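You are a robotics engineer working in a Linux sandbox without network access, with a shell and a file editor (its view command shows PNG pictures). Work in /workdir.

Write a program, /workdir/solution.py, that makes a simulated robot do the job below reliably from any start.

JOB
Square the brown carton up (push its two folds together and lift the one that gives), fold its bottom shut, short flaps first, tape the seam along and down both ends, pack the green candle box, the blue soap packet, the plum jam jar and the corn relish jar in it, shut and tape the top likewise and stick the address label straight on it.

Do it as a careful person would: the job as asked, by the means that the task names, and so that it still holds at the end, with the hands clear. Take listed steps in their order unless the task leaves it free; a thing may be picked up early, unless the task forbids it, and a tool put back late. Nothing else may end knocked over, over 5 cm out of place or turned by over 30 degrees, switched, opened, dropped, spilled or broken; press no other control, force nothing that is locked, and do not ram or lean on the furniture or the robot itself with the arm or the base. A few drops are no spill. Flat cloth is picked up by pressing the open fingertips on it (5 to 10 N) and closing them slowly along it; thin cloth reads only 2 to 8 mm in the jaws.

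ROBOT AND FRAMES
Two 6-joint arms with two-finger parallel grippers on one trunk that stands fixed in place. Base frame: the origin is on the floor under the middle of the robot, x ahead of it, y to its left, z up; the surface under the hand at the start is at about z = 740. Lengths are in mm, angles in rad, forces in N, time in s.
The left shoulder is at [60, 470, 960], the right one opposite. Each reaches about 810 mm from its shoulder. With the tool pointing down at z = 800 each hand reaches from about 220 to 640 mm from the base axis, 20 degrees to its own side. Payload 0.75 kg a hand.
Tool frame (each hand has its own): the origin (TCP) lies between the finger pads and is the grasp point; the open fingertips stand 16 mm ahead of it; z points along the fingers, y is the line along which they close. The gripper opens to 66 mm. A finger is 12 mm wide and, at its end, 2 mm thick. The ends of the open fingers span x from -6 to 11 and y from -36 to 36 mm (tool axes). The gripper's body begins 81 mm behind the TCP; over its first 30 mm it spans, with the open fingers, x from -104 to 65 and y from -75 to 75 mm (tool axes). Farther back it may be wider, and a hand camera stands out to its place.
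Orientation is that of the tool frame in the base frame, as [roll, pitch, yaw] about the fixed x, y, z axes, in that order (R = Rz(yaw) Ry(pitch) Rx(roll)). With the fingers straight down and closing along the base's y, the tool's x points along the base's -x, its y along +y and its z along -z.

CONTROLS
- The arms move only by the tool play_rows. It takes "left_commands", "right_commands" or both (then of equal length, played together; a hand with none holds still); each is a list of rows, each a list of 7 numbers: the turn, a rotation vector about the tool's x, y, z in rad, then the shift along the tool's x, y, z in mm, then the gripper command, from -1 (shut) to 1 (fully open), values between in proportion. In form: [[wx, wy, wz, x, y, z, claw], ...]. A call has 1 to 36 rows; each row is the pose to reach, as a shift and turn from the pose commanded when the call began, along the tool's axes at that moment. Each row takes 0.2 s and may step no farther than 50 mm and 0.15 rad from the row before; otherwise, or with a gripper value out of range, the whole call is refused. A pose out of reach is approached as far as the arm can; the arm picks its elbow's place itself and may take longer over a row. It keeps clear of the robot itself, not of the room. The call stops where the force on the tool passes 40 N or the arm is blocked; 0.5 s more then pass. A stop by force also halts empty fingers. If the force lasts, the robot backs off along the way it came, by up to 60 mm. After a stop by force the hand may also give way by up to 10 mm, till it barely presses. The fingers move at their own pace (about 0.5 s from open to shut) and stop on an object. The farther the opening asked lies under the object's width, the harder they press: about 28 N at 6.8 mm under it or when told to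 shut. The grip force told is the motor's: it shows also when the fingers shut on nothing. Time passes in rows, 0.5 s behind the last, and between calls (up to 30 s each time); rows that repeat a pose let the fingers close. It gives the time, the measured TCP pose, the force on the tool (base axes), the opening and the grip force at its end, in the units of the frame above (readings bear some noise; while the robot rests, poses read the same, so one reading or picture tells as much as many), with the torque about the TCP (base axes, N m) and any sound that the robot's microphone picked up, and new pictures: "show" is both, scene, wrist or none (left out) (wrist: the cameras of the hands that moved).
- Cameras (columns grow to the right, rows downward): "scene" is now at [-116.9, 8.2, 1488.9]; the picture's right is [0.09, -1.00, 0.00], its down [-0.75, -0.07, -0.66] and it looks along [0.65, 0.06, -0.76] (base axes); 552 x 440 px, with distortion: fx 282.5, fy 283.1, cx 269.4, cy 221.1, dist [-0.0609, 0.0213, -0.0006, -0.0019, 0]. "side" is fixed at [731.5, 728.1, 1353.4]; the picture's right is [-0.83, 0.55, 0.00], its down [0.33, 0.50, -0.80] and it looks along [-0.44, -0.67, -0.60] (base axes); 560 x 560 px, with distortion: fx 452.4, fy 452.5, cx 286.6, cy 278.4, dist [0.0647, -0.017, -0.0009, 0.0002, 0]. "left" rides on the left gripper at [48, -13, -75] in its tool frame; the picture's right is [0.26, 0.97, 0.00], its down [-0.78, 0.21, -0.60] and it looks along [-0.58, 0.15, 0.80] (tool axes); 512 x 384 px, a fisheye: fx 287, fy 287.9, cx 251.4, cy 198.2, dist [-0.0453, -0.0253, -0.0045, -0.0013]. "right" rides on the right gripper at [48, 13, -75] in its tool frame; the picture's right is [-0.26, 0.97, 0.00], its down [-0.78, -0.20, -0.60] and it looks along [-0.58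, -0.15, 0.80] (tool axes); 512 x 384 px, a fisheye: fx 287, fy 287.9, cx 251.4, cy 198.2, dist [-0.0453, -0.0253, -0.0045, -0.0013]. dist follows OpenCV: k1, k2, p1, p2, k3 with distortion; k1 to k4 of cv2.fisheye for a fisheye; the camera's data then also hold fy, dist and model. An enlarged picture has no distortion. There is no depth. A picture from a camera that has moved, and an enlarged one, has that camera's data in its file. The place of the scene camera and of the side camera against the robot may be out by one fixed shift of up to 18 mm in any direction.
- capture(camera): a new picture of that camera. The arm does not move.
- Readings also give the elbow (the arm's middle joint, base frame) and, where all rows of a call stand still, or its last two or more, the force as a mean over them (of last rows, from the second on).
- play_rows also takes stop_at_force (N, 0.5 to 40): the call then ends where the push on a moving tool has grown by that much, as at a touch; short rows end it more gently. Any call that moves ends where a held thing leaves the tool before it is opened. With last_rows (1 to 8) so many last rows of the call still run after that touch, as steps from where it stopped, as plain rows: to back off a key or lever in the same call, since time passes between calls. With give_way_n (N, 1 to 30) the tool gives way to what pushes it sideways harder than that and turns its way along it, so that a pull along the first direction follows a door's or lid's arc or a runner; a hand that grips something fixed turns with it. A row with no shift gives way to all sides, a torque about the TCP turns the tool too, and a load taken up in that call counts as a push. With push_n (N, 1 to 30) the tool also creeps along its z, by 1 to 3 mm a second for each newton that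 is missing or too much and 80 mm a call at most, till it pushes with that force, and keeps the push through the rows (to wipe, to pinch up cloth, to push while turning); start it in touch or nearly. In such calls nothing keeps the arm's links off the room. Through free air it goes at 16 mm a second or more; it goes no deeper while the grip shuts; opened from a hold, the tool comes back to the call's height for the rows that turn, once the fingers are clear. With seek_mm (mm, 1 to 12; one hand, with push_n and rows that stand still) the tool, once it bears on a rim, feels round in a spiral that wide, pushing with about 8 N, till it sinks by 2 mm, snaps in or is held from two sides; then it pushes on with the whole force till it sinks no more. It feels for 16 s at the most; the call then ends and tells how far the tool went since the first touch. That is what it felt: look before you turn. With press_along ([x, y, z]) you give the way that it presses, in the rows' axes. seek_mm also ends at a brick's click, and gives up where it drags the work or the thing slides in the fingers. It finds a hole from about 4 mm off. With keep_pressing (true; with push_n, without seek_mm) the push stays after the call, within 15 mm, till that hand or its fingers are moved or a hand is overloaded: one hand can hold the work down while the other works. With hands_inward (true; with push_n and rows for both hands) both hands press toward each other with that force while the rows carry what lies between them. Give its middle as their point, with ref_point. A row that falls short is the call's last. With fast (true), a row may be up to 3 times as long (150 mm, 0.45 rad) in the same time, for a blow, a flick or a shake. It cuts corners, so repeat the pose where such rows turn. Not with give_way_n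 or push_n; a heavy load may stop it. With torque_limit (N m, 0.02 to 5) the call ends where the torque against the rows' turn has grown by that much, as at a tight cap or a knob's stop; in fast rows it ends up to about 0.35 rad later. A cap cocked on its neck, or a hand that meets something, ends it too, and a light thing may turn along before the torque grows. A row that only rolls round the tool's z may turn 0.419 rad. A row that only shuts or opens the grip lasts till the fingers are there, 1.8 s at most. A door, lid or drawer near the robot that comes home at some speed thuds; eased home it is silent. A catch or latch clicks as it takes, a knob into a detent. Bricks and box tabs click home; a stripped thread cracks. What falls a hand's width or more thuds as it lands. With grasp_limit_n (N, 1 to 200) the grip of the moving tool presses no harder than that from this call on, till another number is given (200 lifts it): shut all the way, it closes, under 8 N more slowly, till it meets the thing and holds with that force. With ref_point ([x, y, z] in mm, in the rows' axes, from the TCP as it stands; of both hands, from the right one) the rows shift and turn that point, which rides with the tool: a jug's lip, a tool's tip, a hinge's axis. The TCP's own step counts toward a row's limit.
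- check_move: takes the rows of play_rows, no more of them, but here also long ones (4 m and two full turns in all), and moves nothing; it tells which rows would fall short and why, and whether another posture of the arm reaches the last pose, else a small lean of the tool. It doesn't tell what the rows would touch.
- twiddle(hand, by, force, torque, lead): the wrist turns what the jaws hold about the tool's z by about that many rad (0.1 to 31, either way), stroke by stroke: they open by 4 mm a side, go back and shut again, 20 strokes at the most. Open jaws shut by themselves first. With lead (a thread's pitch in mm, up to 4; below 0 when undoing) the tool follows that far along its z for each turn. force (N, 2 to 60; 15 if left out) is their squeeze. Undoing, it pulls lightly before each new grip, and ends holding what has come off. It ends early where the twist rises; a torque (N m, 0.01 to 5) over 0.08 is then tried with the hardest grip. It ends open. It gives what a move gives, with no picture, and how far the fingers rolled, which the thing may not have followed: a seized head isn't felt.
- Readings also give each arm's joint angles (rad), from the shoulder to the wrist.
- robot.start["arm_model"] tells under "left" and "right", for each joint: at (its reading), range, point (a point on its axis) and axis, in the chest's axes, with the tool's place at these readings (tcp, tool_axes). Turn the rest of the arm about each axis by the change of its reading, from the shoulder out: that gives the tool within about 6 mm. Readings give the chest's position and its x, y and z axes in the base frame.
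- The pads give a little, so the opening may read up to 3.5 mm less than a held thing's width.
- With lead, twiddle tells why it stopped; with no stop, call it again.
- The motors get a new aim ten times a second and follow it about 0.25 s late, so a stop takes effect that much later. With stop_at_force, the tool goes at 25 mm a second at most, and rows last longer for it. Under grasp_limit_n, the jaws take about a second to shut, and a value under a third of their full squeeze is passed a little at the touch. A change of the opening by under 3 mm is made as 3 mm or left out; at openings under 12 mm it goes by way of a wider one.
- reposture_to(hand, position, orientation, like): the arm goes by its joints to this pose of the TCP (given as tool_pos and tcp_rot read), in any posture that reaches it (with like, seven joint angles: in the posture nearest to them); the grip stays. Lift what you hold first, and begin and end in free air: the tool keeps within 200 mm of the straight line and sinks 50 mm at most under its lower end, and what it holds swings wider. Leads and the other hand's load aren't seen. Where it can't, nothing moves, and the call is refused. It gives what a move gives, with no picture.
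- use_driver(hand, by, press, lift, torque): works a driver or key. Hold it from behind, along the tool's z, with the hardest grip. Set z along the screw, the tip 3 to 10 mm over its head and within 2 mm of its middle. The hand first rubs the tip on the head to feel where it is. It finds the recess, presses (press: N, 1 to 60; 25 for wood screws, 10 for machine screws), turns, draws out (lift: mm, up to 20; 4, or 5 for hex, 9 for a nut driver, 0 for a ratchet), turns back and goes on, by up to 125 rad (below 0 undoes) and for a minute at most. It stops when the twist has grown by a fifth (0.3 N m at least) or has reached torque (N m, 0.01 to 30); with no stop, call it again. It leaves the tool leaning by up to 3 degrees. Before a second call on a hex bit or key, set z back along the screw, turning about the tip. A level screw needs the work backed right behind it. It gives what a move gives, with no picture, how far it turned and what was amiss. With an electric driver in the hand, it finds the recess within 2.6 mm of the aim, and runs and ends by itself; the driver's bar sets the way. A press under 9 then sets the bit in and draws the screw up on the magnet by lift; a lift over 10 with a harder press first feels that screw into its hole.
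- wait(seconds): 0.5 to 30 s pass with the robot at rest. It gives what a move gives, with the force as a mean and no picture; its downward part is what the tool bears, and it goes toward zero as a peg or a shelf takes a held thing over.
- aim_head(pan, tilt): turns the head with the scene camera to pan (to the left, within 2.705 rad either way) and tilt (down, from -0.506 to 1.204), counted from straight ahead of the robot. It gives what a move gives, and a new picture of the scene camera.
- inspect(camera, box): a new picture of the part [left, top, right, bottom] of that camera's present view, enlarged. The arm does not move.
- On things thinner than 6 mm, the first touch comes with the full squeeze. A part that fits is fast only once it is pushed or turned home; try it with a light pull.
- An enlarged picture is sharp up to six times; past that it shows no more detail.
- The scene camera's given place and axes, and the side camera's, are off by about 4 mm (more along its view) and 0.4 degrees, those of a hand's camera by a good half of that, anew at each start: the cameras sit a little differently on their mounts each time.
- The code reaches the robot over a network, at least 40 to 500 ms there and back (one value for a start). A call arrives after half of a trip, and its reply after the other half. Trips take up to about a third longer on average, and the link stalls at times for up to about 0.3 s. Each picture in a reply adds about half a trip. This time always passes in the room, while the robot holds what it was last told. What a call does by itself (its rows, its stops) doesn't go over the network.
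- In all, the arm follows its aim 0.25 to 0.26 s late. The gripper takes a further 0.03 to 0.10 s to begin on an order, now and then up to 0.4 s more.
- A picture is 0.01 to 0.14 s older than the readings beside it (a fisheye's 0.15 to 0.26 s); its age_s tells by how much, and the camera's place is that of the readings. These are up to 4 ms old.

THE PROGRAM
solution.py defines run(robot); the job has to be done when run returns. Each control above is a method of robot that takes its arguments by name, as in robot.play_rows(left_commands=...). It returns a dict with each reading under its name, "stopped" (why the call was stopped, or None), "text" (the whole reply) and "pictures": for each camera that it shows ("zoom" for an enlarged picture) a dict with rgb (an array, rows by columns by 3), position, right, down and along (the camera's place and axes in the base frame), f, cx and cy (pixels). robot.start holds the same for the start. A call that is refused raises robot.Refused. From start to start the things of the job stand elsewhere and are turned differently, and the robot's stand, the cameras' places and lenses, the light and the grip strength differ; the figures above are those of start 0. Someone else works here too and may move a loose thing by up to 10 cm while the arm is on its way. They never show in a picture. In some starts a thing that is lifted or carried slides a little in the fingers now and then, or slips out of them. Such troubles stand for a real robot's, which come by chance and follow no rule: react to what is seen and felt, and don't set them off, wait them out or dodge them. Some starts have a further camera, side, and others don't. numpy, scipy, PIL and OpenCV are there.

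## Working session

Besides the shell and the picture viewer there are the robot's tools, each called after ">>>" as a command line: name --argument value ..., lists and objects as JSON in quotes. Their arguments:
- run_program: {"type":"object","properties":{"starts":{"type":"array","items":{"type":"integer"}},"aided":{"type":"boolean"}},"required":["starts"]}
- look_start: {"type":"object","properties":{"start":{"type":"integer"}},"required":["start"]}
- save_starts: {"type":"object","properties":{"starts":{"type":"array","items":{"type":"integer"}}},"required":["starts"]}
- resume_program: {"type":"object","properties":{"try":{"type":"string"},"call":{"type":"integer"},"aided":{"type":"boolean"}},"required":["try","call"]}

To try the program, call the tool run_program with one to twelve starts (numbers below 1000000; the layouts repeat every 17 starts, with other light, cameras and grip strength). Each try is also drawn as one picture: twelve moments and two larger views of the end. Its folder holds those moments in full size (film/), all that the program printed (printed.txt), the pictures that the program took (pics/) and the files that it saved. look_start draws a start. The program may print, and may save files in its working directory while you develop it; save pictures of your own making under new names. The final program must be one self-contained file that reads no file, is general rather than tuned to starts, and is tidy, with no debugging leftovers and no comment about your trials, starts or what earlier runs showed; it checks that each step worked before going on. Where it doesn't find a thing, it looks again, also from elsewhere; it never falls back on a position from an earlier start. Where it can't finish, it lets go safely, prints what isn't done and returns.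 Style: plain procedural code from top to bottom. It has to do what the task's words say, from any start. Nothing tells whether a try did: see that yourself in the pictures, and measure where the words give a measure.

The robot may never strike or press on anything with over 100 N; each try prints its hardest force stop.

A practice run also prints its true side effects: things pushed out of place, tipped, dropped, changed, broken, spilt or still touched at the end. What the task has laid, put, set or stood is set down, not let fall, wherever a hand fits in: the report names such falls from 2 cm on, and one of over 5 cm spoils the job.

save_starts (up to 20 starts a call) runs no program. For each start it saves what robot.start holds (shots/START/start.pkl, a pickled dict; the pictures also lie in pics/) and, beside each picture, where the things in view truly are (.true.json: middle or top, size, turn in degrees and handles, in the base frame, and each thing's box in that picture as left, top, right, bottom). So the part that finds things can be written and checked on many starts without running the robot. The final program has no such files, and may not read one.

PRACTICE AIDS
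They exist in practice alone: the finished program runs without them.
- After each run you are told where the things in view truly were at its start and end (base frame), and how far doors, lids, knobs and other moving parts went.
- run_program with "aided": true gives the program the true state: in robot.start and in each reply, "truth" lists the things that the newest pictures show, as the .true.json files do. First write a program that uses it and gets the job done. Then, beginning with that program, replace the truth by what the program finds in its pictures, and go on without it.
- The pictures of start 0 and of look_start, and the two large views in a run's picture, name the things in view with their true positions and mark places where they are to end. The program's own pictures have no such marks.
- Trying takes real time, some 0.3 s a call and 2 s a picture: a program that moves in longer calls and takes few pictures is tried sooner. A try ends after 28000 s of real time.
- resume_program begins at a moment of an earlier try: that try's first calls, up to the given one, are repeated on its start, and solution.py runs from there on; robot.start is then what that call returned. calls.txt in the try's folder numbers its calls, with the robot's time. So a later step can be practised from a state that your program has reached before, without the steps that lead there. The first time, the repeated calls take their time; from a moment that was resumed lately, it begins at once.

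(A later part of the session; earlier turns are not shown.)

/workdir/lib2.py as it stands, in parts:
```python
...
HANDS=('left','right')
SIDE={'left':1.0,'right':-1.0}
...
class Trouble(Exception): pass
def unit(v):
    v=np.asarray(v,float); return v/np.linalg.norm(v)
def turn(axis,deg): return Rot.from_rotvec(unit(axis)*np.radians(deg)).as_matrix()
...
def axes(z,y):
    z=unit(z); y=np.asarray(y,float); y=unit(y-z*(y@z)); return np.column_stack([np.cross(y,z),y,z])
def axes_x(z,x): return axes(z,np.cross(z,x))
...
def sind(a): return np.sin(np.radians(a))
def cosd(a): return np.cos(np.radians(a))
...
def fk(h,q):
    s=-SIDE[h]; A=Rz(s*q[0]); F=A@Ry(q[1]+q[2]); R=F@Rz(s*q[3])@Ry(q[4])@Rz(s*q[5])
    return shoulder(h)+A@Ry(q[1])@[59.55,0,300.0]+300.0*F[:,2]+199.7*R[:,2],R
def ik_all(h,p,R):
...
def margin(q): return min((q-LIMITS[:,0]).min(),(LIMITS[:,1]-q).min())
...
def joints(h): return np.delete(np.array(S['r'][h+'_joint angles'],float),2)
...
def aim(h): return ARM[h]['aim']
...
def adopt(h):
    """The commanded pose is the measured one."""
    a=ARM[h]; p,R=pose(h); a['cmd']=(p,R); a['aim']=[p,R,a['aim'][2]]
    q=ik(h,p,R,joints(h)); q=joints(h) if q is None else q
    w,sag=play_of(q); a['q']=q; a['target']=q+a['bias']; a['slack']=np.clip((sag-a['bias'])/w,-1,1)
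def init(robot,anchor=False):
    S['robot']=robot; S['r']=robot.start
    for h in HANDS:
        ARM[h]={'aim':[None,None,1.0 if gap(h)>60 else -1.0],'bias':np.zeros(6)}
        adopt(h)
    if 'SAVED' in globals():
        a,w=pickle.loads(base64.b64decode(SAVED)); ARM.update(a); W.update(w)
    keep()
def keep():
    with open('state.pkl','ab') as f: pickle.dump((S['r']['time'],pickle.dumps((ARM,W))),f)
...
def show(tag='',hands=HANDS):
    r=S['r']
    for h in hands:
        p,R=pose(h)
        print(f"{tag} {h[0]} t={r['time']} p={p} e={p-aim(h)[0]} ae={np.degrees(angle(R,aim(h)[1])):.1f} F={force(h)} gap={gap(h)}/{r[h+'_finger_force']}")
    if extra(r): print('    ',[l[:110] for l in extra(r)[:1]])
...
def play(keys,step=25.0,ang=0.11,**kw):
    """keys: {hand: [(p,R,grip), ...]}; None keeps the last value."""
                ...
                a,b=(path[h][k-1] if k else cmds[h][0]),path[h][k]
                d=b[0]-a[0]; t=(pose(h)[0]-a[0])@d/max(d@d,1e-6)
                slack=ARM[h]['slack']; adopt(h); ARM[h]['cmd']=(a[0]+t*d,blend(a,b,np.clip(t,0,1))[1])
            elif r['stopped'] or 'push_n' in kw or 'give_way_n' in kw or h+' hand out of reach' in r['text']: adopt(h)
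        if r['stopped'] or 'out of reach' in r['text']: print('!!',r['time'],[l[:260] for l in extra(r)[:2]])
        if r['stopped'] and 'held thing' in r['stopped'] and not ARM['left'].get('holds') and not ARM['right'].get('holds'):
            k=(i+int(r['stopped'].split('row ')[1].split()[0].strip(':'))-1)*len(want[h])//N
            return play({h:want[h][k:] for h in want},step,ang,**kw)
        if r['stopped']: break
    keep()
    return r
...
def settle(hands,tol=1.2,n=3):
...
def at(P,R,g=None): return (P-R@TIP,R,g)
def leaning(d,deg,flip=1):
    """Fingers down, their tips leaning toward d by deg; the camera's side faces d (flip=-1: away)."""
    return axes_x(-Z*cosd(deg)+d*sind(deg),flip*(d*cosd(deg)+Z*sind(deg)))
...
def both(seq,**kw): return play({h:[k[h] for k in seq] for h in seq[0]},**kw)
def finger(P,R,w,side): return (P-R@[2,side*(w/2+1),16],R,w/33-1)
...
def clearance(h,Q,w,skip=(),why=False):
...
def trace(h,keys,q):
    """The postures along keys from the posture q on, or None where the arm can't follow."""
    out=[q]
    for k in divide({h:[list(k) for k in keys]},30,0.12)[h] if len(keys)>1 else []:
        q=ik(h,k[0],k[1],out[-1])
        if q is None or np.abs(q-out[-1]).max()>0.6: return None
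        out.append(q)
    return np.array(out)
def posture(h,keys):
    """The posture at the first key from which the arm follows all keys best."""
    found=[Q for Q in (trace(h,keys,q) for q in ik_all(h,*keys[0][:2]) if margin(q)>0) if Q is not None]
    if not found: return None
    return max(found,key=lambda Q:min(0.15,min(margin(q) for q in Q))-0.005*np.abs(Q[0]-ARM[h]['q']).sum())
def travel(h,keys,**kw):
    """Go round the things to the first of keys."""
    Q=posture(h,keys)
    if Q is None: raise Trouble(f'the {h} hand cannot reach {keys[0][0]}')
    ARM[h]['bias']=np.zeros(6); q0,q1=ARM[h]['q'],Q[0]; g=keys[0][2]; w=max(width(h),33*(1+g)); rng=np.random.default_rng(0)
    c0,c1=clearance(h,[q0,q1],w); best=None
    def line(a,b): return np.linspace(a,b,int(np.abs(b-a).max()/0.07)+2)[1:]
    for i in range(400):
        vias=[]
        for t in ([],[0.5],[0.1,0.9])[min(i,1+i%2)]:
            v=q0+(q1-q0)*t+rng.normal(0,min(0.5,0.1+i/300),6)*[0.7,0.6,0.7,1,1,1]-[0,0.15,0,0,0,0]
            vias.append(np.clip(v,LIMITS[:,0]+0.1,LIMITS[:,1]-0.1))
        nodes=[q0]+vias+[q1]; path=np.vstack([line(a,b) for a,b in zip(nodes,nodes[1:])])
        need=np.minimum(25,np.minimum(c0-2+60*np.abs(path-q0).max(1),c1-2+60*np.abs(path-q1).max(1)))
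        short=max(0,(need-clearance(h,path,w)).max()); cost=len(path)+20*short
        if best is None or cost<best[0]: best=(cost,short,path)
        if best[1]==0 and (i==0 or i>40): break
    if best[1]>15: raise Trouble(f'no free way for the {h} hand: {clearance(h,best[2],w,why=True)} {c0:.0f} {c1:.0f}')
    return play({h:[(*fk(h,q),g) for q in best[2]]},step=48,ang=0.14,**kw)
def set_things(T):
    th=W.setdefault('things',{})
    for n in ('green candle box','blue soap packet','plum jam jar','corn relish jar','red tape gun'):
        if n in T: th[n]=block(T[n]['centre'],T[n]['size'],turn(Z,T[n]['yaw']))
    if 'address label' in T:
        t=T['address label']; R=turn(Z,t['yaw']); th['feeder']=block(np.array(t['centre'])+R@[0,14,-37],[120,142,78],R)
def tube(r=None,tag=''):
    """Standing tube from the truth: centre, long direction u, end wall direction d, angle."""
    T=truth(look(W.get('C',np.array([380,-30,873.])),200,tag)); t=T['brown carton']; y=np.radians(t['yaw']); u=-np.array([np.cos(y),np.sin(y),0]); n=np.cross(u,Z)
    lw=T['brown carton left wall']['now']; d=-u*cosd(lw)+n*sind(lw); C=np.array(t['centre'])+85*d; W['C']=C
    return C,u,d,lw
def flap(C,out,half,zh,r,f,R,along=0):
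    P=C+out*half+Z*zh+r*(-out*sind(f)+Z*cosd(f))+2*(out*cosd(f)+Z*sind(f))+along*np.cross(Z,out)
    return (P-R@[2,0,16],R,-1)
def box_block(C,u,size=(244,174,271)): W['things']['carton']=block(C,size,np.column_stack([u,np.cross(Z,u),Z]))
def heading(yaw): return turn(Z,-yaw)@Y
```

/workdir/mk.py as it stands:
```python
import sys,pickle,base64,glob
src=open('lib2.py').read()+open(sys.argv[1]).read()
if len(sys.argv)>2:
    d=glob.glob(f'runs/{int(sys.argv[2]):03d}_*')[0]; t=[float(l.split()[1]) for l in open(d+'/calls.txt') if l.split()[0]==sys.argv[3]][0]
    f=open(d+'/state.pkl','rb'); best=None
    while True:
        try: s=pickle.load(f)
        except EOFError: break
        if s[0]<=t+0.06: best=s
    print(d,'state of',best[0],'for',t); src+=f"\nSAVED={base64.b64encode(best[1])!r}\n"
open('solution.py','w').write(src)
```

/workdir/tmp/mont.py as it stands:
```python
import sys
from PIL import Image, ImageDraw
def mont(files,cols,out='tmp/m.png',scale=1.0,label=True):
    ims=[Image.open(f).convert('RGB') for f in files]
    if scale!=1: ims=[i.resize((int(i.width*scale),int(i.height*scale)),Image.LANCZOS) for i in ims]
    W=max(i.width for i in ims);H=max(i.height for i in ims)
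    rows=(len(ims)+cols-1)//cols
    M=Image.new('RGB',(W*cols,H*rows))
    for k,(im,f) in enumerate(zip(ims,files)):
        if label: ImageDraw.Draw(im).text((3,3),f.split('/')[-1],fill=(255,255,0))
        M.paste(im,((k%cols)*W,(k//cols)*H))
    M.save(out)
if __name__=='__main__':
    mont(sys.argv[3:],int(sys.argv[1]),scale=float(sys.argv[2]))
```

```bash
cd /workdir && python3 - <<'E'
s=open('lib2.py').read()
s=s.replace("""        if r['stopped']: break
    keep()""","""        if r['stopped'] or 'out of reach' in r['text']: break
    keep()""")
s=s.replace("""    return play({h:[(*fk(h,q),g) for q in best[2]]},step=48,ang=0.14,**kw)
""","""    r=play({h:[(*fk(h,q),g) for q in best[2]]},step=48,ang=0.14,**kw)
    if np.abs(joints(h)-q1).max()>0.3 and not r['stopped']:
        print('travel again',joints(h).round(2).tolist(),q1.round(2).tolist()); adopt(h)
        if again: return travel(h,keys,again-1,**kw)
    return r
""").replace("def travel(h,keys,**kw):","def travel(h,keys,again=2,**kw):")
s=s.replace("""short=max(0,(need-clearance(h,path,w)).max()); cost=len(path)+20*short""","""short=max(0,(need-clearance(h,path,w)).max()); cost=len(path)+20*short+8*np.abs(np.diff(path[:,3]))[np.abs(path[1:,4])<0.2].sum()""")
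open('lib2.py','w').write(s)
E
cat > e5.py <<'E'
def run(robot):
    init(robot); C,u,d,lw=tube(); box_block(C,u); n=np.cross(Z,u)
    play({h:[(aim(h)[0]+Z*120-X*40*(h=='left'),)] for h in HANDS})
    def keys(h,fs,out=0): return [flap(C+SIDE[h]*n*out,SIDE[h]*n,87,51,62,f,leaning(-SIDE[h]*heading(-20),35,1)) for f in fs]
    for h in HANDS: travel(h,keys(h,[0],25)+keys(h,range(0,91,15)))
    settle(HANDS); show('beside')
    last=0
    for f in (15,40,70,93):
        play({h:keys(h,np.linspace(last,f,4)) for h in HANDS},step=8); show(f'fold {f}'); tube(); last=f
    play({h:[(aim(h)[0]+Z*50+SIDE[h]*n*10,),(aim(h)[0]+Z*100+SIDE[h]*n*70,)] for h in HANDS},step=15); tube()
E
python3 mk.py e5.py 035 81 && python3 dry.py 3 | tail -3 | cut -c1-200
```

```text
runs/035_start3 state of 176.9 for 177.1
 TRUTH c=[335.0, -11.0, 876.0] yaw=-144.0 tilt=90 z=[826.0, 927.0]  bbf=-2 btf=0 bw=93 fbf=-2 ftf=1 lbf=71 ltf=-0 lw=87 rbf=70 rtf=-0 rw=87
 TRUTH c=[335.0, -11.0, 876.0] yaw=-144.0 tilt=90 z=[826.0, 927.0]  bbf=-2 btf=0 bw=93 fbf=-2 ftf=1 lbf=71 ltf=-0 lw=87 rbf=70 rtf=-0 rw=87
DRY done 16 calls 43.2 s
```

>>> resume_program --try "035_start3" --call 81 --aided true

```text
start 3: the program ran to its end; ended at 226 s after 19 calls; force stops 0; side effects: none; picture: runs/036_start3/film.png
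truly, at the start (base frame, mm): brown carton middle [415.0, 5.0, 742.0], turned -90.0 degrees; green candle box middle [415.0, 325.0, 760.0], turned 98.0 degrees; brown carton inside top [370.0, 5.0, 828.0], turned -90.0 degrees; blue soap packet middle [410.0, 198.0, 755.0], turned -4.0 degrees; plum jam jar middle [311.0, 368.0, 773.0], turned 159.0 degrees; corn relish jar middle [305.0, 205.0, 773.0], turned -90.0 degrees; address label middle [495.0, -400.0, 815.0], turned -90.0 degrees; red tape gun middle [550.0, 306.0, 769.0], turned -82.0 degrees; brown carton front bottom flap middle [321.0, 5.0, 742.0], turned to 0.0 degrees (shut 90.0, open 0.0); brown carton left bottom flap middle [325.0, 40.0, 749.0], turned to 0.0 degrees (shut 90.0, open 0.0); brown carton back bottom flap middle [321.0, -165.0, 752.0], turned to 0.0 degrees (shut 90.0, open 0.0); brown carton left wall middle [415.0, 40.0, 749.0], turned to 2.0 degrees (shut 90.0, open 0.0); brown carton back wall middle [415.0, -165.0, 752.0], turned to 178.0 degrees (shut 90.0, open 0.0); brown carton left top flap middle [505.0, 40.0, 749.0], turned to 0.0 degrees (shut 90.0, open 0.0); brown carton front top flap middle [509.0, 5.0, 742.0], turned to 0.0 degrees (shut 90.0, open 0.0); brown carton back top flap middle [509.0, -165.0, 752.0], turned to 0.0 degrees (shut 90.0, open 0.0)
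truly, at the end (base frame, mm): brown carton middle [356.0, -53.0, 876.0], turned -139.0 degrees; green candle box middle [415.0, 325.0, 760.0], turned 98.0 degrees; brown carton inside top [413.0, -118.0, 921.0], turned -139.0 degrees; blue soap packet middle [468.0, 235.0, 755.0], turned -4.0 degrees; plum jam jar middle [311.0, 368.0, 773.0], turned 159.0 degrees; corn relish jar middle [305.0, 205.0, 773.0], turned -90.0 degrees; address label middle [495.0, -400.0, 815.0], turned -90.0 degrees; brown carton front bottom flap middle [357.0, -53.0, 970.0], turned to 1.5 degrees (shut 90.0, open 0.0); brown carton back bottom flap middle [466.0, -185.0, 970.0], turned to 1.4 degrees (shut 90.0, open 0.0); brown carton back wall middle [467.0, -186.0, 876.0], turned to 91.2 degrees (shut 90.0, open 0.0); brown carton right bottom flap middle [351.0, -173.0, 938.0], turned to 70.5 degrees (shut 90.0, open 0.0); brown carton left bottom flap middle [473.0, -66.0, 937.0], turned to 71.1 degrees (shut 90.0, open 0.0); brown carton right wall middle [320.0, -199.0, 876.0], turned to 88.8 degrees (shut 90.0, open 0.0); brown carton left wall middle [504.0, -40.0, 876.0], turned to 88.8 degrees (shut 90.0, open 0.0); brown carton front top flap middle [356.0, -52.0, 783.0], turned to -1.0 degrees (shut 90.0, open 0.0); brown carton back top flap middle [467.0, -186.0, 783.0], turned to 1.0 degrees (shut 90.0, open 0.0)
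truly, parts that move: brown carton front bottom flap turns from 90 (shut) to 0 (open) degrees: 0 at the start, -1.5 to 7.5 on the way, 1.5 at the end; brown carton left bottom flap turns from 90 (shut) to 0 (open) degrees: 0 at the start, 0 to 71.3 on the way, 71.1 at the end; brown carton back bottom flap turns from 90 (shut) to 0 (open) degrees: 0 at the start, -1.5 to 7.5 on the way, 1.4 at the end; brown carton left wall turns from 90 (shut) to 0 (open) degrees: 2 at the start, 2 to 89.9 on the way, 88.8 at the end; brown carton back wall turns from 90 (shut) to 0 (open) degrees: 178 at the start, 90.1 to 178 on the way, 91.2 at the end; brown carton left top flap turns from 90 (shut) to 0 (open) degrees: 0 at the start, 0 to 0 on the way, -0 at the end; brown carton front top flap turns from 90 (shut) to 0 (open) degrees: 0 at the start, -4.4 to 1.5 on the way, -1 at the end; brown carton back top flap turns from 90 (shut) to 0 (open) degrees: 0 at the start, -0.5 to 13.9 on the way, 1 at the end
 TRUTH c=[335.0, -11.0, 876.0] yaw=-144.0 tilt=90 z=[826.0, 927.0]  bw=93 fbf=-2 ftf=1 lbf=71 ltf=-0 lw=87 rbf=70 rtf=-0 rw=87
beside l t=214.5 p=[ 310.3   19.7 1000.1] e=[-0.5 -0.6 -0.9] ae=0.4 F=[-1.6  1.6  0.1] gap=0.0/18.6
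beside r t=214.5 p=[ 451.5 -184.8 1000.7] e=[-0.7 -0.3 -0.3] ae=0.6 F=[-5.1 -3.2 -1.9] gap=0.0/19.0
fold 15 l t=216.6 p=[331.2  -8.7 999.7] e=[-3.8  4.3  0.3] ae=0.9 F=[-14.   20.6   0.4] gap=0.0/18.6
fold 15 r t=216.6 p=[ 442.4 -168.3 1000.3] e=[ 14.3 -17.    0.9] ae=2.7 F=[ 15.5 -10.1   2.7] gap=0.0/18.4
 TRUTH c=[336.0, -18.0, 876.0] yaw=-143.0 tilt=90 z=[826.0, 927.0]  bbf=7 btf=4 bw=90 fbf=7 ftf=0 lbf=71 lw=90 rbf=71 rw=90
fold 40 l t=218.8 p=[341.  -29.6 995.2] e=[-8.2  3.   7.5] ae=1.2 F=[-19.5  27.7   6.9] gap=0.0/18.4
fold 40 r t=218.8 p=[ 458.  -184.4  995.3] e=[ 44.1 -52.7   7.6] ae=7.9 F=[ 18.8 -24.8  11.5] gap=0.0/19.0
 TRUTH c=[346.0, -37.0, 876.0] yaw=-141.0 tilt=91 z=[826.0, 927.0]  bbf=8 btf=14 bw=90 fbf=8 ftf=-4 lbf=71 lw=90 rbf=71 rw=90
!! 220.0 ['stopped in row 2 (right hand): the arm was blocked (hand on something outside); the commanded pose is now the measured one']
fold 70 l t=220.0 p=[340.5 -30.5 995. ] e=[0. 0. 0.] ae=0.0 F=[-0.1 -0.5  1.3] gap=0.0/18.2
fold 70 r t=220.0 p=[ 459.6 -186.2  994. ] e=[0. 0. 0.] ae=0.0 F=[-0.5 -3.9 -0.8] gap=0.0/18.7
     ['stopped in row 2 (right hand): the arm was blocked (hand on something outside); the commanded pose is now the ']
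 TRUTH c=[347.0, -39.0, 876.0] yaw=-141.0 tilt=90 z=[826.0, 927.0]  bbf=7 btf=1 bw=90 fbf=7 ftf=-1 lbf=71 lw=90 rbf=71 rw=90
!! 222.9 ['stopped in row 11 (right hand): the arm was blocked (hand on something outside); the commanded pose is now the measured one']
fold 93 l t=222.9 p=[345.7 -43.5 977.3] e=[0. 0. 0.] ae=0.0 F=[ 1.6 -2.8  1.6] gap=0.0/18.0
fold 93 r t=222.9 p=[ 472.5 -198.5  981.8] e=[0. 0. 0.] ae=0.0 F=[-0.4 -2.3 -0.9] gap=0.0/18.6
     ['stopped in row 11 (right hand): the arm was blocked (hand on something outside); the commanded pose is now the']
 TRUTH c=[356.0, -52.0, 876.0] yaw=-139.0 tilt=90 z=[826.0, 927.0]  bbf=6 btf=1 bw=90 fbf=6 ftf=-1 lbf=71 lw=90 rbf=71 rw=90
 TRUTH c=[356.0, -53.0, 876.0] yaw=-139.0 tilt=90 z=[826.0, 927.0]  bbf=1 btf=1 bw=91 fbf=2 ftf=-1 lbf=71 lw=89 rbf=70 rw=89
```

```bash
cd /workdir
cat > e6.py <<'E'
def vfold(C,u,h,f,rho,w,sg,out=0,up=0,L=45,r=33,lean=55):
    o=SIDE[h]*u; m=SIDE[h]*np.cross(Z,u); z=-o*sind(lean)-Z*cosd(lean); top=-o*cosd(lean)+Z*sind(lean)
    P=C+o*(121+out)+Z*(47+up)+r*(-o*sind(f)+Z*cosd(f))+2*(o*cosd(f)+Z*sind(f))+(87-L)*m
    return finger(P,axes(z,sg*(m*cosd(rho)+top*sind(rho))),w,-sg)
def run(robot):
    init(robot); A,E=-28,30
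    def touch(h,C,yaw,press): return C+turn(Z,-yaw)@[-SIDE[h]*E,SIDE[h]*(122-press),-A]
    R0={h:aim(h)[1] for h in HANDS}
    def hold(C,yaw,press,k=1): return {h:at(touch(h,C,yaw,press),turn(Z,-yaw)@turn(X,-SIDE[h]*25*k)@R0[h],-1) for h in HANDS}
    D=np.array([345,-20,873.]); H=np.array([400,-60,945.]); Y1=40
    both([hold(H+(D+Z*35-H)*t,Y1*t,4,t) for t in np.linspace(0,1,5)],step=14); both([hold(D,Y1,4)],step=6); tube(tag='down')
    both([hold(D,Y1,28)],step=6); tube(tag='over'); both([hold(D,Y1,-10),hold(D,Y1,-45)],step=8); C,u,d,lw=tube(tag='free'); print(C,u); box_block(C,u)
    set_things({t['name']:t for t in W['truth']})
    K={}
    for h in HANDS:
        opts=[]
        for sg in (1,-1):
            k=[vfold(C,u,h,0,15,66,sg,25)]+[vfold(C,u,h,f,15,66,sg) for f in (0,25,50,75,103)]+[vfold(C,u,h,103,p,66,sg) for p in (35,55,75,95)]+[vfold(C,u,h,103,95,w,sg) for w in (58,50,42,34)]+[vfold(C,u,h,103,95,40,sg,25,8),vfold(C,u,h,103,95,40,sg,80,10)]
            Q=posture(h,k)
            if Q is not None: opts.append((min(margin(q) for q in Q),sg,k)); print(h,sg,round(opts[-1][0],2),Q[0].round(2).tolist(),clearance(h,Q,66,skip=('carton',),why=True))
        K[h]=max(opts,key=lambda o:o[0])[2]; travel(h,K[h])
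    settle(HANDS); W['K']=K
    for a,b in ((1,6),(6,10),(10,14),(14,16)):
        play({h:K[h][a:b] for h in HANDS},step=7); show(f'{b}'); tube()
E
python3 mk.py e6.py 032 42 && python3 dry.py 3 | grep -v TRUTH | cut -c1-200
```

```text
runs/032_start3 state of 100.3 for 100.4Traceback (most recent call last):
  File "/workdir/dry.py", line 50, in <module>
    try: M['run'](R)
         ~~~~~~~~^^^
  File "solution.py", line 312, in run
    both([hold(H+(D+Z*35-H)*t,Y1*t,4,t) for t in np.linspace(0,1,5)],step=14); both([hold(D,Y1,4)],step=6); tube(tag='down')
    ~~~~^^^^^^^^^^^^^^^^^^^^^^^^^^^^^^^^^^^^^^^^^^^^^^^^^^^^^^^^^^^^^^^^^^^^^
  File "solution.py", line 213, in both
    def both(seq,**kw): return play({h:[k[h] for k in seq] for h in seq[0]},**kw)
                               ~~~~^^^^^^^^^^^^^^^^^^^^^^^^^^^^^^^^^^^^^^^^^^^^^^
  File "solution.py", line 102, in play
    if q is None or np.abs(q-a['q']).max()>0.7: raise Trouble(f'{h} hand cannot reach {p} z={R[:,2].round(2).tolist()} from {a["q"].round(2).tolist()} {None if q is None else q.round(2).tolist()}')
                                                ^^^^^^^^^^^^^^^^^^^^^^^^^^^^^^^^^^^^^^^^^^^^^^^^^^^^^^^^^^^^^^^^^^^^^^^^^^^^^^^^^^^^^^^^^^^^^^^^^^^^^^^^^^^^^^^^^^^^^^^^^^^^^^^^^^^^^^^^^^^^^^^^^^^^^
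<run_path>.Trouble: right hand cannot reach [ 298.6 -150.3  932.9] z=[0.55, 0.74, 0.39] from [0.82, 0.64, 2.54, 2.97, 1.97, -1.58] None
```

```bash
cd /workdir && sed -i 's/turn(X,-SIDE\[h\]\*25\*k)/turn(X,SIDE[h]*25*k)/' e6.py && python3 mk.py e6.py 032 42 && python3 dry.py 3 2>&1| grep -v TRUTH | cut -c1-250 | tail -12
cat > tmp/t1.py <<'E'
from lib2 import *
exec(open('e6.py').read().split('def run')[0])
for h in HANDS: ARM[h]={'q':np.zeros(6),'aim':[0,0,1]}
for C,yaw in (([345,-20,876.],40),([345,-60,876.],40),([380,-20,876.],40),([345,-20,876.],50)):
  C=np.array(C);u=heading(yaw)
  for h in HANDS:
    for sg in (1,-1):
        k=[vfold(C,u,h,0,15,66,sg,25)]+[vfold(C,u,h,f,15,66,sg) for f in (0,25,50,75,103)]+[vfold(C,u,h,103,p,66,sg) for p in (35,55,75,95)]+[vfold(C,u,h,103,95,w,sg) for w in (58,50,42,34)]+[vfold(C,u,h,103,95,40,sg,25,8),vfold(C,u,h,103,95,40,sg,80,10)]
        Q=posture(h,k); print(C,yaw,h,sg,None if Q is None else (round(min(margin(q) for q in Q),2),Q[0].round(2).tolist(),Q[-1].round(2).tolist()))
E
python3 tmp/t1.py
```

```text
runs/032_start3 state of 100.3 for 100.4
    try: M['run'](R)
         ~~~~~~~~^^^
  File "solution.py", line 312, in run
    both([hold(H+(D+Z*35-H)*t,Y1*t,4,t) for t in np.linspace(0,1,5)],step=14); both([hold(D,Y1,4)],step=6); tube(tag='down')
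    ~~~~^^^^^^^^^^^^^^^^^^^^^^^^^^^^^^^^^^^^^^^^^^^^^^^^^^^^^^^^^^^^^^^^^^^^^
  File "solution.py", line 213, in both
    def both(seq,**kw): return play({h:[k[h] for k in seq] for h in seq[0]},**kw)
                               ~~~~^^^^^^^^^^^^^^^^^^^^^^^^^^^^^^^^^^^^^^^^^^^^^^
  File "solution.py", line 102, in play
    if q is None or np.abs(q-a['q']).max()>0.7: raise Trouble(f'{h} hand cannot reach {p} z={R[:,2].round(2).tolist()} from {a["q"].round(2).tolist()} {None if q is None else q.round(2).tolist()}')
                                                ^^^^^^^^^^^^^^^^^^^^^^^^^^^^^^^^^^^^^^^^^^^^^^^^^^^^^^^^^^^^^^^^^^^^^^^^^^^^^^^^^^^^^^^^^^^^^^^^^^^^^^^^^^^^^^^^^^^^^^^^^^^^^^^^^^^^^^^^^^^^^^^^^^^^^
<run_path>.Trouble: right hand cannot reach [ 298.6 -150.3  945.3] z=[0.55, 0.74, -0.39] from [0.82, -0.06, 2.58, 2.85, 0.6, -1.39] [0.93, -0.08, 2.58, -0.01, -0.53, 1.58]
[345. -20. 876.] 40 left 1 (np.float64(0.2), [0.42, 0.5, 1.44, -2.23, -1.57, -1.77], [0.42, 0.64, 1.26, -2.23, -1.6, -0.34])
[345. -20. 876.] 40 left -1 (np.float64(0.54), [0.43, 0.5, 1.44, 0.91, 1.57, -1.76], [0.42, 0.65, 1.23, 0.91, 1.61, -0.33])
[345. -20. 876.] 40 right 1 None
[345. -20. 876.] 40 right -1 (np.float64(0.48), [0.86, -0.31, 2.5, -0.77, -0.02, 0.5], [1.04, -0.29, 2.58, 0.96, -0.17, -2.52])
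[345. -60. 876.] 40 left 1 (np.float64(0.22), [0.5, 0.56, 1.34, -2.21, -1.54, -1.69], [0.49, 0.7, 1.14, -2.21, -1.58, -0.26])
[345. -60. 876.] 40 left -1 (np.float64(0.47), [0.5, 0.56, 1.33, 0.93, 1.54, -1.68], [0.49, 0.72, 1.11, 0.93, 1.59, -0.25])
[345. -60. 876.] 40 right 1 None
[345. -60. 876.] 40 right -1 (np.float64(0.39), [0.71, -0.41, 2.59, -1.68, -0.13, 1.32], [0.92, -0.42, 2.68, 0.44, -0.08, -2.07])
[380. -20. 876.] 40 left 1 (np.float64(0.12), [0.4, 0.61, 1.25, -2.24, -1.64, -1.72], [0.39, 0.76, 1.03, -2.24, -1.68, -0.27])
[380. -20. 876.] 40 left -1 (np.float64(0.41), [0.4, 0.61, 1.25, 0.9, 1.64, -1.71], [0.39, 0.78, 1.0, 0.91, 1.69, -0.26])
[380. -20. 876.] 40 right 1 None
[380. -20. 876.] 40 right -1 (np.float64(0.56), [0.74, -0.22, 2.43, -1.41, -0.11, 1.07], [0.9, -0.22, 2.51, 0.21, -0.11, -1.85])
[345. -20. 876.] 50 left 1 (np.float64(0.12), [0.44, 0.7, 1.08, 0.86, 1.79, 1.4], [0.44, 0.89, 0.8, 0.88, 1.85, 2.88])
[345. -20. 876.] 50 left -1 (np.float64(0.28), [0.44, 0.7, 1.08, 0.87, 1.79, -1.73], [0.45, 0.91, 0.76, 0.89, 1.86, -0.25])
[345. -20. 876.] 50 right 1 (np.float64(0.54), [1.13, -0.31, 2.52, 1.62, -0.35, 1.51], [1.3, -0.24, 2.53, 1.55, -0.48, 0.31])
[345. -20. 876.] 50 right -1 (np.float64(0.54), [1.13, -0.31, 2.51, -1.48, 0.35, 1.47], [1.31, -0.24, 2.53, -1.59, 0.49, 0.32])
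```

```bash
cd /workdir && python3 - <<'E'
s=open('e6.py').read()
s=s.replace("turn(Z,-yaw)@turn(X,SIDE[h]*25*k)@R0[h]","turn(Z,-yaw*0.4)@turn(X,SIDE[h]*(15 if h=='left' else 5)*k)@R0[h]").replace("D=np.array([345,-20,873.]); H=np.array([400,-60,945.]); Y1=40","D=np.array([340,-15,873.]); H=np.array([400,-60,945.]); Y1=48")
open('e6.py','w').write(s)
E
python3 mk.py e6.py 032 42 && python3 dry.py 3 2>&1| grep -v TRUTH | cut -c1-250 | tail -6
```

```text
runs/032_start3 state of 100.3 for 100.4
14 r t=44.3 p=[ 441.7 -151.8  975.5] e=[-0. -0.  0.] ae=0.0 F=[-0.7  0.5 -1. ] gap=34.0/0.1
     ['']
16 l t=47.4 p=[343.6 103.9 988.2] e=[-0.   0.   0.2] ae=0.0 F=[0.  0.3 0.1] gap=40.0/0.0
16 r t=47.4 p=[ 445.6 -230.   988.2] e=[-0.  -0.   0.2] ae=0.0 F=[-0.7  0.5 -1. ] gap=40.0/0.1
     ['']
DRY done 19 calls 47.5 s
```

>>> resume_program --try "032_start3" --call 42 --aided true

```text
start 3: the program ran to its end; ended at 140 s after 20 calls; force stops 0; side effects: none; picture: runs/037_start3/film.png
truly, at the start (base frame, mm): brown carton middle [415.0, 5.0, 742.0], turned -90.0 degrees; green candle box middle [415.0, 325.0, 760.0], turned 98.0 degrees; brown carton inside top [370.0, 5.0, 828.0], turned -90.0 degrees; blue soap packet middle [410.0, 198.0, 755.0], turned -4.0 degrees; plum jam jar middle [311.0, 368.0, 773.0], turned 159.0 degrees; corn relish jar middle [305.0, 205.0, 773.0], turned -90.0 degrees; address label middle [495.0, -400.0, 815.0], turned -90.0 degrees; red tape gun middle [550.0, 306.0, 769.0], turned -82.0 degrees; brown carton front bottom flap middle [321.0, 5.0, 742.0], turned to 0.0 degrees (shut 90.0, open 0.0); brown carton left bottom flap middle [325.0, 40.0, 749.0], turned to 0.0 degrees (shut 90.0, open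 0.0); brown carton back bottom flap middle [321.0, -165.0, 752.0], turned to 0.0 degrees (shut 90.0, open 0.0); brown carton left wall middle [415.0, 40.0, 749.0], turned to 2.0 degrees (shut 90.0, open 0.0); brown carton back wall middle [415.0, -165.0, 752.0], turned to 178.0 degrees (shut 90.0, open 0.0); brown carton left top flap middle [505.0, 40.0, 749.0], turned to 0.0 degrees (shut 90.0, open 0.0); brown carton front top flap middle [509.0, 5.0, 742.0], turned to 0.0 degrees (shut 90.0, open 0.0); brown carton back top flap middle [509.0, -165.0, 752.0], turned to 0.0 degrees (shut 90.0, open 0.0)
truly, at the end (base frame, mm): brown carton middle [234.0, -12.0, 876.0], turned -65.0 degrees; green candle box middle [415.0, 325.0, 760.0], turned 98.0 degrees; brown carton inside top [312.0, 25.0, 921.0], turned -65.0 degrees; blue soap packet middle [468.0, 235.0, 755.0], turned -4.0 degrees; plum jam jar middle [311.0, 368.0, 773.0], turned 159.0 degrees; corn relish jar middle [305.0, 205.0, 773.0], turned -90.0 degrees; address label middle [495.0, -400.0, 815.0], turned -90.0 degrees; brown carton right bottom flap middle [367.0, -146.0, 966.0], turned to 1.4 degrees (shut 90.0, open 0.0); brown carton right wall middle [367.0, -147.0, 876.0], turned to 47.3 degrees (shut 90.0, open 0.0); brown carton front bottom flap middle [233.0, -12.0, 970.0], turned to -0.2 degrees (shut 90.0, open 0.0); brown carton left bottom flap middle [265.0, 73.0, 966.0], turned to 1.4 degrees (shut 90.0, open 0.0); brown carton left wall middle [266.0, 74.0, 876.0], turned to 47.3 degrees (shut 90.0, open 0.0); brown carton back bottom flap middle [399.0, -61.0, 970.0], turned to -0.3 degrees (shut 90.0, open 0.0); brown carton back wall middle [399.0, -61.0, 876.0], turned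 to 132.7 degrees (shut 90.0, open 0.0); brown carton right top flap middle [367.0, -147.0, 787.0], turned to -0.0 degrees (shut 90.0, open 0.0); brown carton left top flap middle [266.0, 74.0, 787.0], turned to -0.0 degrees (shut 90.0, open 0.0)
truly, parts that move: brown carton front bottom flap turns from 90 (shut) to 0 (open) degrees: 0 at the start, -0.2 to 0.2 on the way, -0.2 at the end; brown carton left bottom flap turns from 90 (shut) to 0 (open) degrees: 0 at the start, 0 to 1.5 on the way, 1.4 at the end; brown carton back bottom flap turns from 90 (shut) to 0 (open) degrees: 0 at the start, -0.3 to 0 on the way, -0.3 at the end; brown carton left wall turns from 90 (shut) to 0 (open) degrees: 2 at the start, 2 to 117.3 on the way, 47.3 at the end; brown carton back wall turns from 90 (shut) to 0 (open) degrees: 178 at the start, 62.7 to 178 on the way, 132.7 at the end; brown carton left top flap turns from 90 (shut) to 0 (open) degrees: 0 at the start, 0 to 0 on the way, -0 at the end; brown carton front top flap turns from 90 (shut) to 0 (open) degrees: 0 at the start, 0 to 0 on the way, 0 at the end; brown carton back top flap turns from 90 (shut) to 0 (open) degrees: 0 at the start, 0 to 0 on the way, 0 at the end
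down TRUTH c=[262.0, 38.0, 876.0] yaw=-136.0 tilt=90 z=[826.0, 927.0]  bbf=0 bw=78 fbf=0 lbf=-0 ltf=-0 lw=102 rbf=-0 rtf=-0 rw=102
over TRUTH c=[262.0, 26.0, 878.0] yaw=-137.0 tilt=90 z=[824.0, 932.0]  bbf=0 bw=63 fbf=0 lbf=-0 ltf=-0 lw=117 rbf=-0 rtf=-0 rw=117
free TRUTH c=[275.0, 52.0, 876.0] yaw=-130.0 tilt=90 z=[826.0, 927.0]  bbf=0 bw=99 fbf=0 lbf=-0 ltf=-0 lw=81 rbf=-0 rtf=-0 rw=81
[330.4 -12.4 876. ] [ 0.6  0.8 -0. ]
left 1 0.17 [0.42, 0.45, 1.53, 0.91, 1.55, 1.34] {}
left -1 0.58 [0.43, 0.45, 1.52, 0.91, 1.55, -1.79] {}
right 1 0.29 [0.93, -0.32, 2.53, 1.09, -0.05, 1.82] {}
right -1 0.32 [0.93, -0.32, 2.51, 1.35, -0.05, -1.58] {}
6 l t=130.5 p=[335.2 107.8 935.6] e=[ 0.4 -0.6  0.1] ae=0.4 F=[ 1.8 -0.3  0.9] gap=65.9/0.0
6 r t=130.5 p=[ 328.9 -136.7  935.5] e=[ 2.8 -3.4  0. ] ae=1.0 F=[-0.6 -1.1  4.7] gap=65.9/0.0
 TRUTH c=[242.0, 37.0, 876.0] yaw=-77.0 tilt=90 z=[826.0, 927.0]  bbf=-0 bw=134 fbf=0 lbf=2 ltf=-0 lw=46 rbf=2 rtf=-0 rw=46
10 l t=134.6 p=[355.3  74.7 954.1] e=[ 0.4  0.4 -0.2] ae=0.4 F=[-4.1  5.1 -1.3] gap=65.9/0.2
10 r t=134.6 p=[ 308.1 -101.5  953.8] e=[ 2.1 -2.3 -0.5] ae=0.9 F=[-0.6 -3.8  1.4] gap=65.9/0.1
 TRUTH c=[251.0, 12.0, 879.0] yaw=-51.0 tilt=93 z=[822.0, 936.0]  bbf=-0 bw=153 fbf=-0 lbf=2 ltf=-0 lw=27 rbf=2 rtf=-0 rw=27
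14 l t=136.2 p=[360.8  82.6 939.1] e=[ 1.1  0.4 -2.1] ae=0.6 F=[ 1.1 -1.4  2.1] gap=33.9/0.1
14 r t=136.2 p=[ 301.8 -109.5  939. ] e=[ 0.6 -2.4 -2.2] ae=0.9 F=[0.1 0.1 2. ] gap=33.9/0.2
 TRUTH c=[246.0, 4.0, 883.0] yaw=-55.0 tilt=95 z=[826.0, 940.0]  bbf=-0 bw=146 fbf=-0 lbf=2 ltf=-0 lw=34 rbf=2 rtf=-0 rw=34
16 l t=139.5 p=[410.5 142.8 955.2] e=[0.3 0.8 1.5] ae=0.3 F=[-5.7  2.1 -0.8] gap=39.8/0.0
16 r t=139.5 p=[ 251.2 -168.9  953. ] e=[ 0.5 -2.  -0.7] ae=0.6 F=[ 2.6  3.3 -0.5] gap=39.8/0.2
 TRUTH c=[234.0, -12.0, 876.0] yaw=-65.0 tilt=90 z=[826.0, 927.0]  bbf=-0 bw=133 fbf=-0 lbf=1 ltf=-0 lw=47 rbf=1 rtf=-0 rw=47
```

```bash
cd /workdir && python3 tmp/mont.py 4 0.62 runs/037_start3/pics/*.png; cat runs/037_start3/calls.txt | tail -21 | tr '\n' ';'
```

```text
42 100.4 s inspect;43 104.5 s play_rows;44 106.4 s play_rows;45 106.6 s inspect;46 108.1 s play_rows;47 108.2 s inspect;48 111.0 s play_rows;49 111.1 s inspect;50 116.6 s play_rows;51 123.6 s play_rows;52 124.7 s play_rows;53 125.6 s play_rows;54 126.5 s play_rows;55 130.5 s play_rows;56 130.6 s inspect;57 134.6 s play_rows;58 134.7 s inspect;59 136.2 s play_rows;60 136.3 s inspect;61 139.5 s play_rows;62 139.6 s inspect;
```

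View /workdir/tmp/m.png

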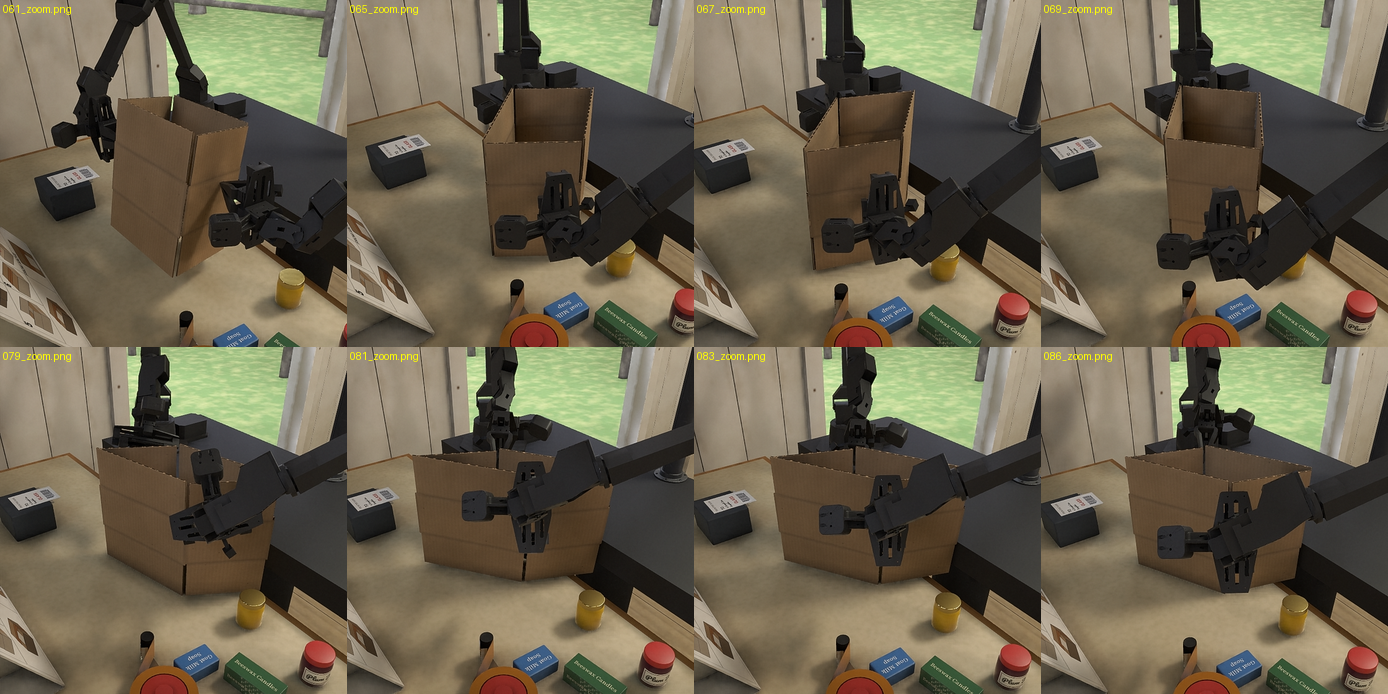

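```bash
cd /workdir
cat >> lib2.py <<'E'
def choose(h,options,skip=('carton',),tell=True):
    """The list of keys that the arm follows with most room to spare."""
    best=None
    for i,keys in enumerate(options):
        for q in ik_all(h,*keys[0][:2]):
            Q=trace(h,keys,q) if margin(q)>0 else None
            if Q is None: continue
            m=min(margin(q) for q in Q); c=clearance(h,Q,33*(1+max(k[2] for k in keys)),skip+('arm',)).min()
            score=min(m,0.2)*50+min(np.abs(Q[:,4]).min(),0.35)*30+min(c,15)-0.25*np.abs(Q[0]-ARM[h]['q']).sum()-0.02*i
            if best is None or score>best[0]: best=(score,keys,Q,i,m,c)
    if best is None: raise Trouble(f'the {h} hand cannot reach {options[0][0][0]}')
    if tell: print(h,'option',best[3],'margin %.2f clear %.0f q4 %.2f'%(best[4],best[5],np.abs(best[2][:,4]).min()))
    ARM[h]['next']=best[2]; return best[1]
E
python3 - <<'E'
s=open('/workdir/lib2.py').read()
s=s.replace("""    Q=posture(h,keys)
    if Q is None: raise""","""    Q=ARM[h].get('next')
    if Q is None or np.linalg.norm(fk(h,Q[0])[0]-keys[0][0])>0.5: Q=posture(h,keys)
    if Q is None: raise""")
open('/workdir/lib2.py','w').write(s)
E
cat > e6.py <<'E'
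def vfold(C,u,h,inward,high,rho,w,sg,side=1,L=45,lean=55,az=0):
    o=SIDE[h]*u; m=side*np.cross(Z,u); z=-o*sind(lean)-Z*cosd(lean); top=-o*cosd(lean)+Z*sind(lean)
    P=C+o*(123-inward)+Z*(49+high)+(87-L)*m
    return finger(P,turn(Z,az)@axes(z,sg*(m*cosd(rho)+top*sind(rho))),w,-sg)
def corner(C,u,lw,h,out,tilt=18,sg=1,az=0):
    s=SIDE[h]; d=-u*cosd(lw)+np.cross(u,Z)*sind(lw); K=C+s*(122*u-87*d); b=s*unit(u-d); z=turn(Z,az)@(-b*cosd(tilt)-Z*sind(tilt))
    R=axes_x(z,-sg*Z); return (K+b*(out-34/np.tan(np.radians(lw/2)))-16*z,R,1)
def run(robot):
    init(robot)
    play({h:[(aim(h)[0]+SIDE[h]*heading(35)*50,)] for h in HANDS},step=10)
    C,u,d,lw=tube(tag='free'); set_things({t['name']:t for t in W['truth']}); box_block(C,u,(290,190,271))
    D=np.array([340,-15,876.]); U=heading(48)
    K={h:choose(h,[[corner(C,u,lw,h,45,t,sg),corner(C,u,lw,h,0,t,sg)]+[corner(D,U,a,h,-3,t,sg) for a in (90,105,120,135)]+[corner(D,U,135,h,-9,t,sg)]+[corner(D,U,a,h,0,t,sg) for a in (120,105,90)]+[corner(D,U,90,h,50,t,sg)] for t in (18,8,28) for sg in (1,-1)]) for h in HANDS}
    for h in HANDS: travel(h,K[h])
    play({h:K[h][1:7] for h in HANDS},step=8); show('over'); tube(tag='over')
    play({h:K[h][7:] for h in HANDS},step=10); C,u,d,lw=tube(tag='free'); print(C,u); box_block(C,u)
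    path=[(-25,72,15,66),(0,72,15,66),(20,62,15,66),(34,38,15,66),(36,0,15,66),(35,-8,15,66)]+[(35,-8,p,66) for p in (35,55,75,95)]+[(35,-8,95,w) for w in (58,50,42,34)]+[(10,0,95,40),(-45,2,95,40)]
    K={h:choose(h,[[vfold(C,u,h,*p,sg,az=az) for p in path] for az in (0,-8,8) for sg in (1,-1)]) for h in HANDS}
    for h in HANDS: travel(h,K[h])
    settle(HANDS); W['K']=K
    for a,b in ((1,6),(6,10),(10,14),(14,16)):
        play({h:K[h][a:b] for h in HANDS},step=7); show(f'{b}'); tube()
E
python3 mk.py e6.py 037 45 && python3 dry.py 3 2>&1| grep -v "TRUTH\|''" | cut -c1-200 | head -12
```

```text
runs/037_start3 state of 106.4 for 106.6
left option 4 margin 0.31 clear 53 q4 0.55
right option 0 margin 0.20 clear 60 q4 1.06
over l t=22.1 p=[346.8  62.8 883.5] e=[-0.   0.  -0.1] ae=0.0 F=[0.  0.3 0.1] gap=66.0/0.0
over r t=22.1 p=[333.6 -93.8 880.9] e=[-0. -0. -0.] ae=0.0 F=[-0.7  0.5 -1. ] gap=66.0/0.1
[332.5  -9.5 876. ] [ 0.7  0.7 -0. ]
left option 5 margin 0.55 clear 129 q4 1.37
right option 0 margin 0.69 clear 59 q4 0.47
6 l t=47.7 p=[345.4 107.2 935. ] e=[ 0. -0.  0.] ae=0.0 F=[0.  0.3 0.1] gap=66.0/0.0
6 r t=47.7 p=[212.7 -22.1 935. ] e=[ 0.2 -0.1  0. ] ae=0.0 F=[-0.7  0.5 -1. ] gap=66.0/0.1
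10 l t=51.6 p=[366.7  73.9 953.7] e=[-0.  0. -0.] ae=0.0 F=[0.  0.3 0.1] gap=66.0/0.0
10 r t=51.6 p=[247.9 -39.7 954. ] e=[0.  0.  0.2] ae=0.0 F=[-0.7  0.5 -1. ] gap=66.0/0.1
14 l t=53.1 p=[371.2  81.9 940.7] e=[ 0. -0.  0.] ae=0.0 F=[0.  0.3 0.1] gap=34.0/0.0
```

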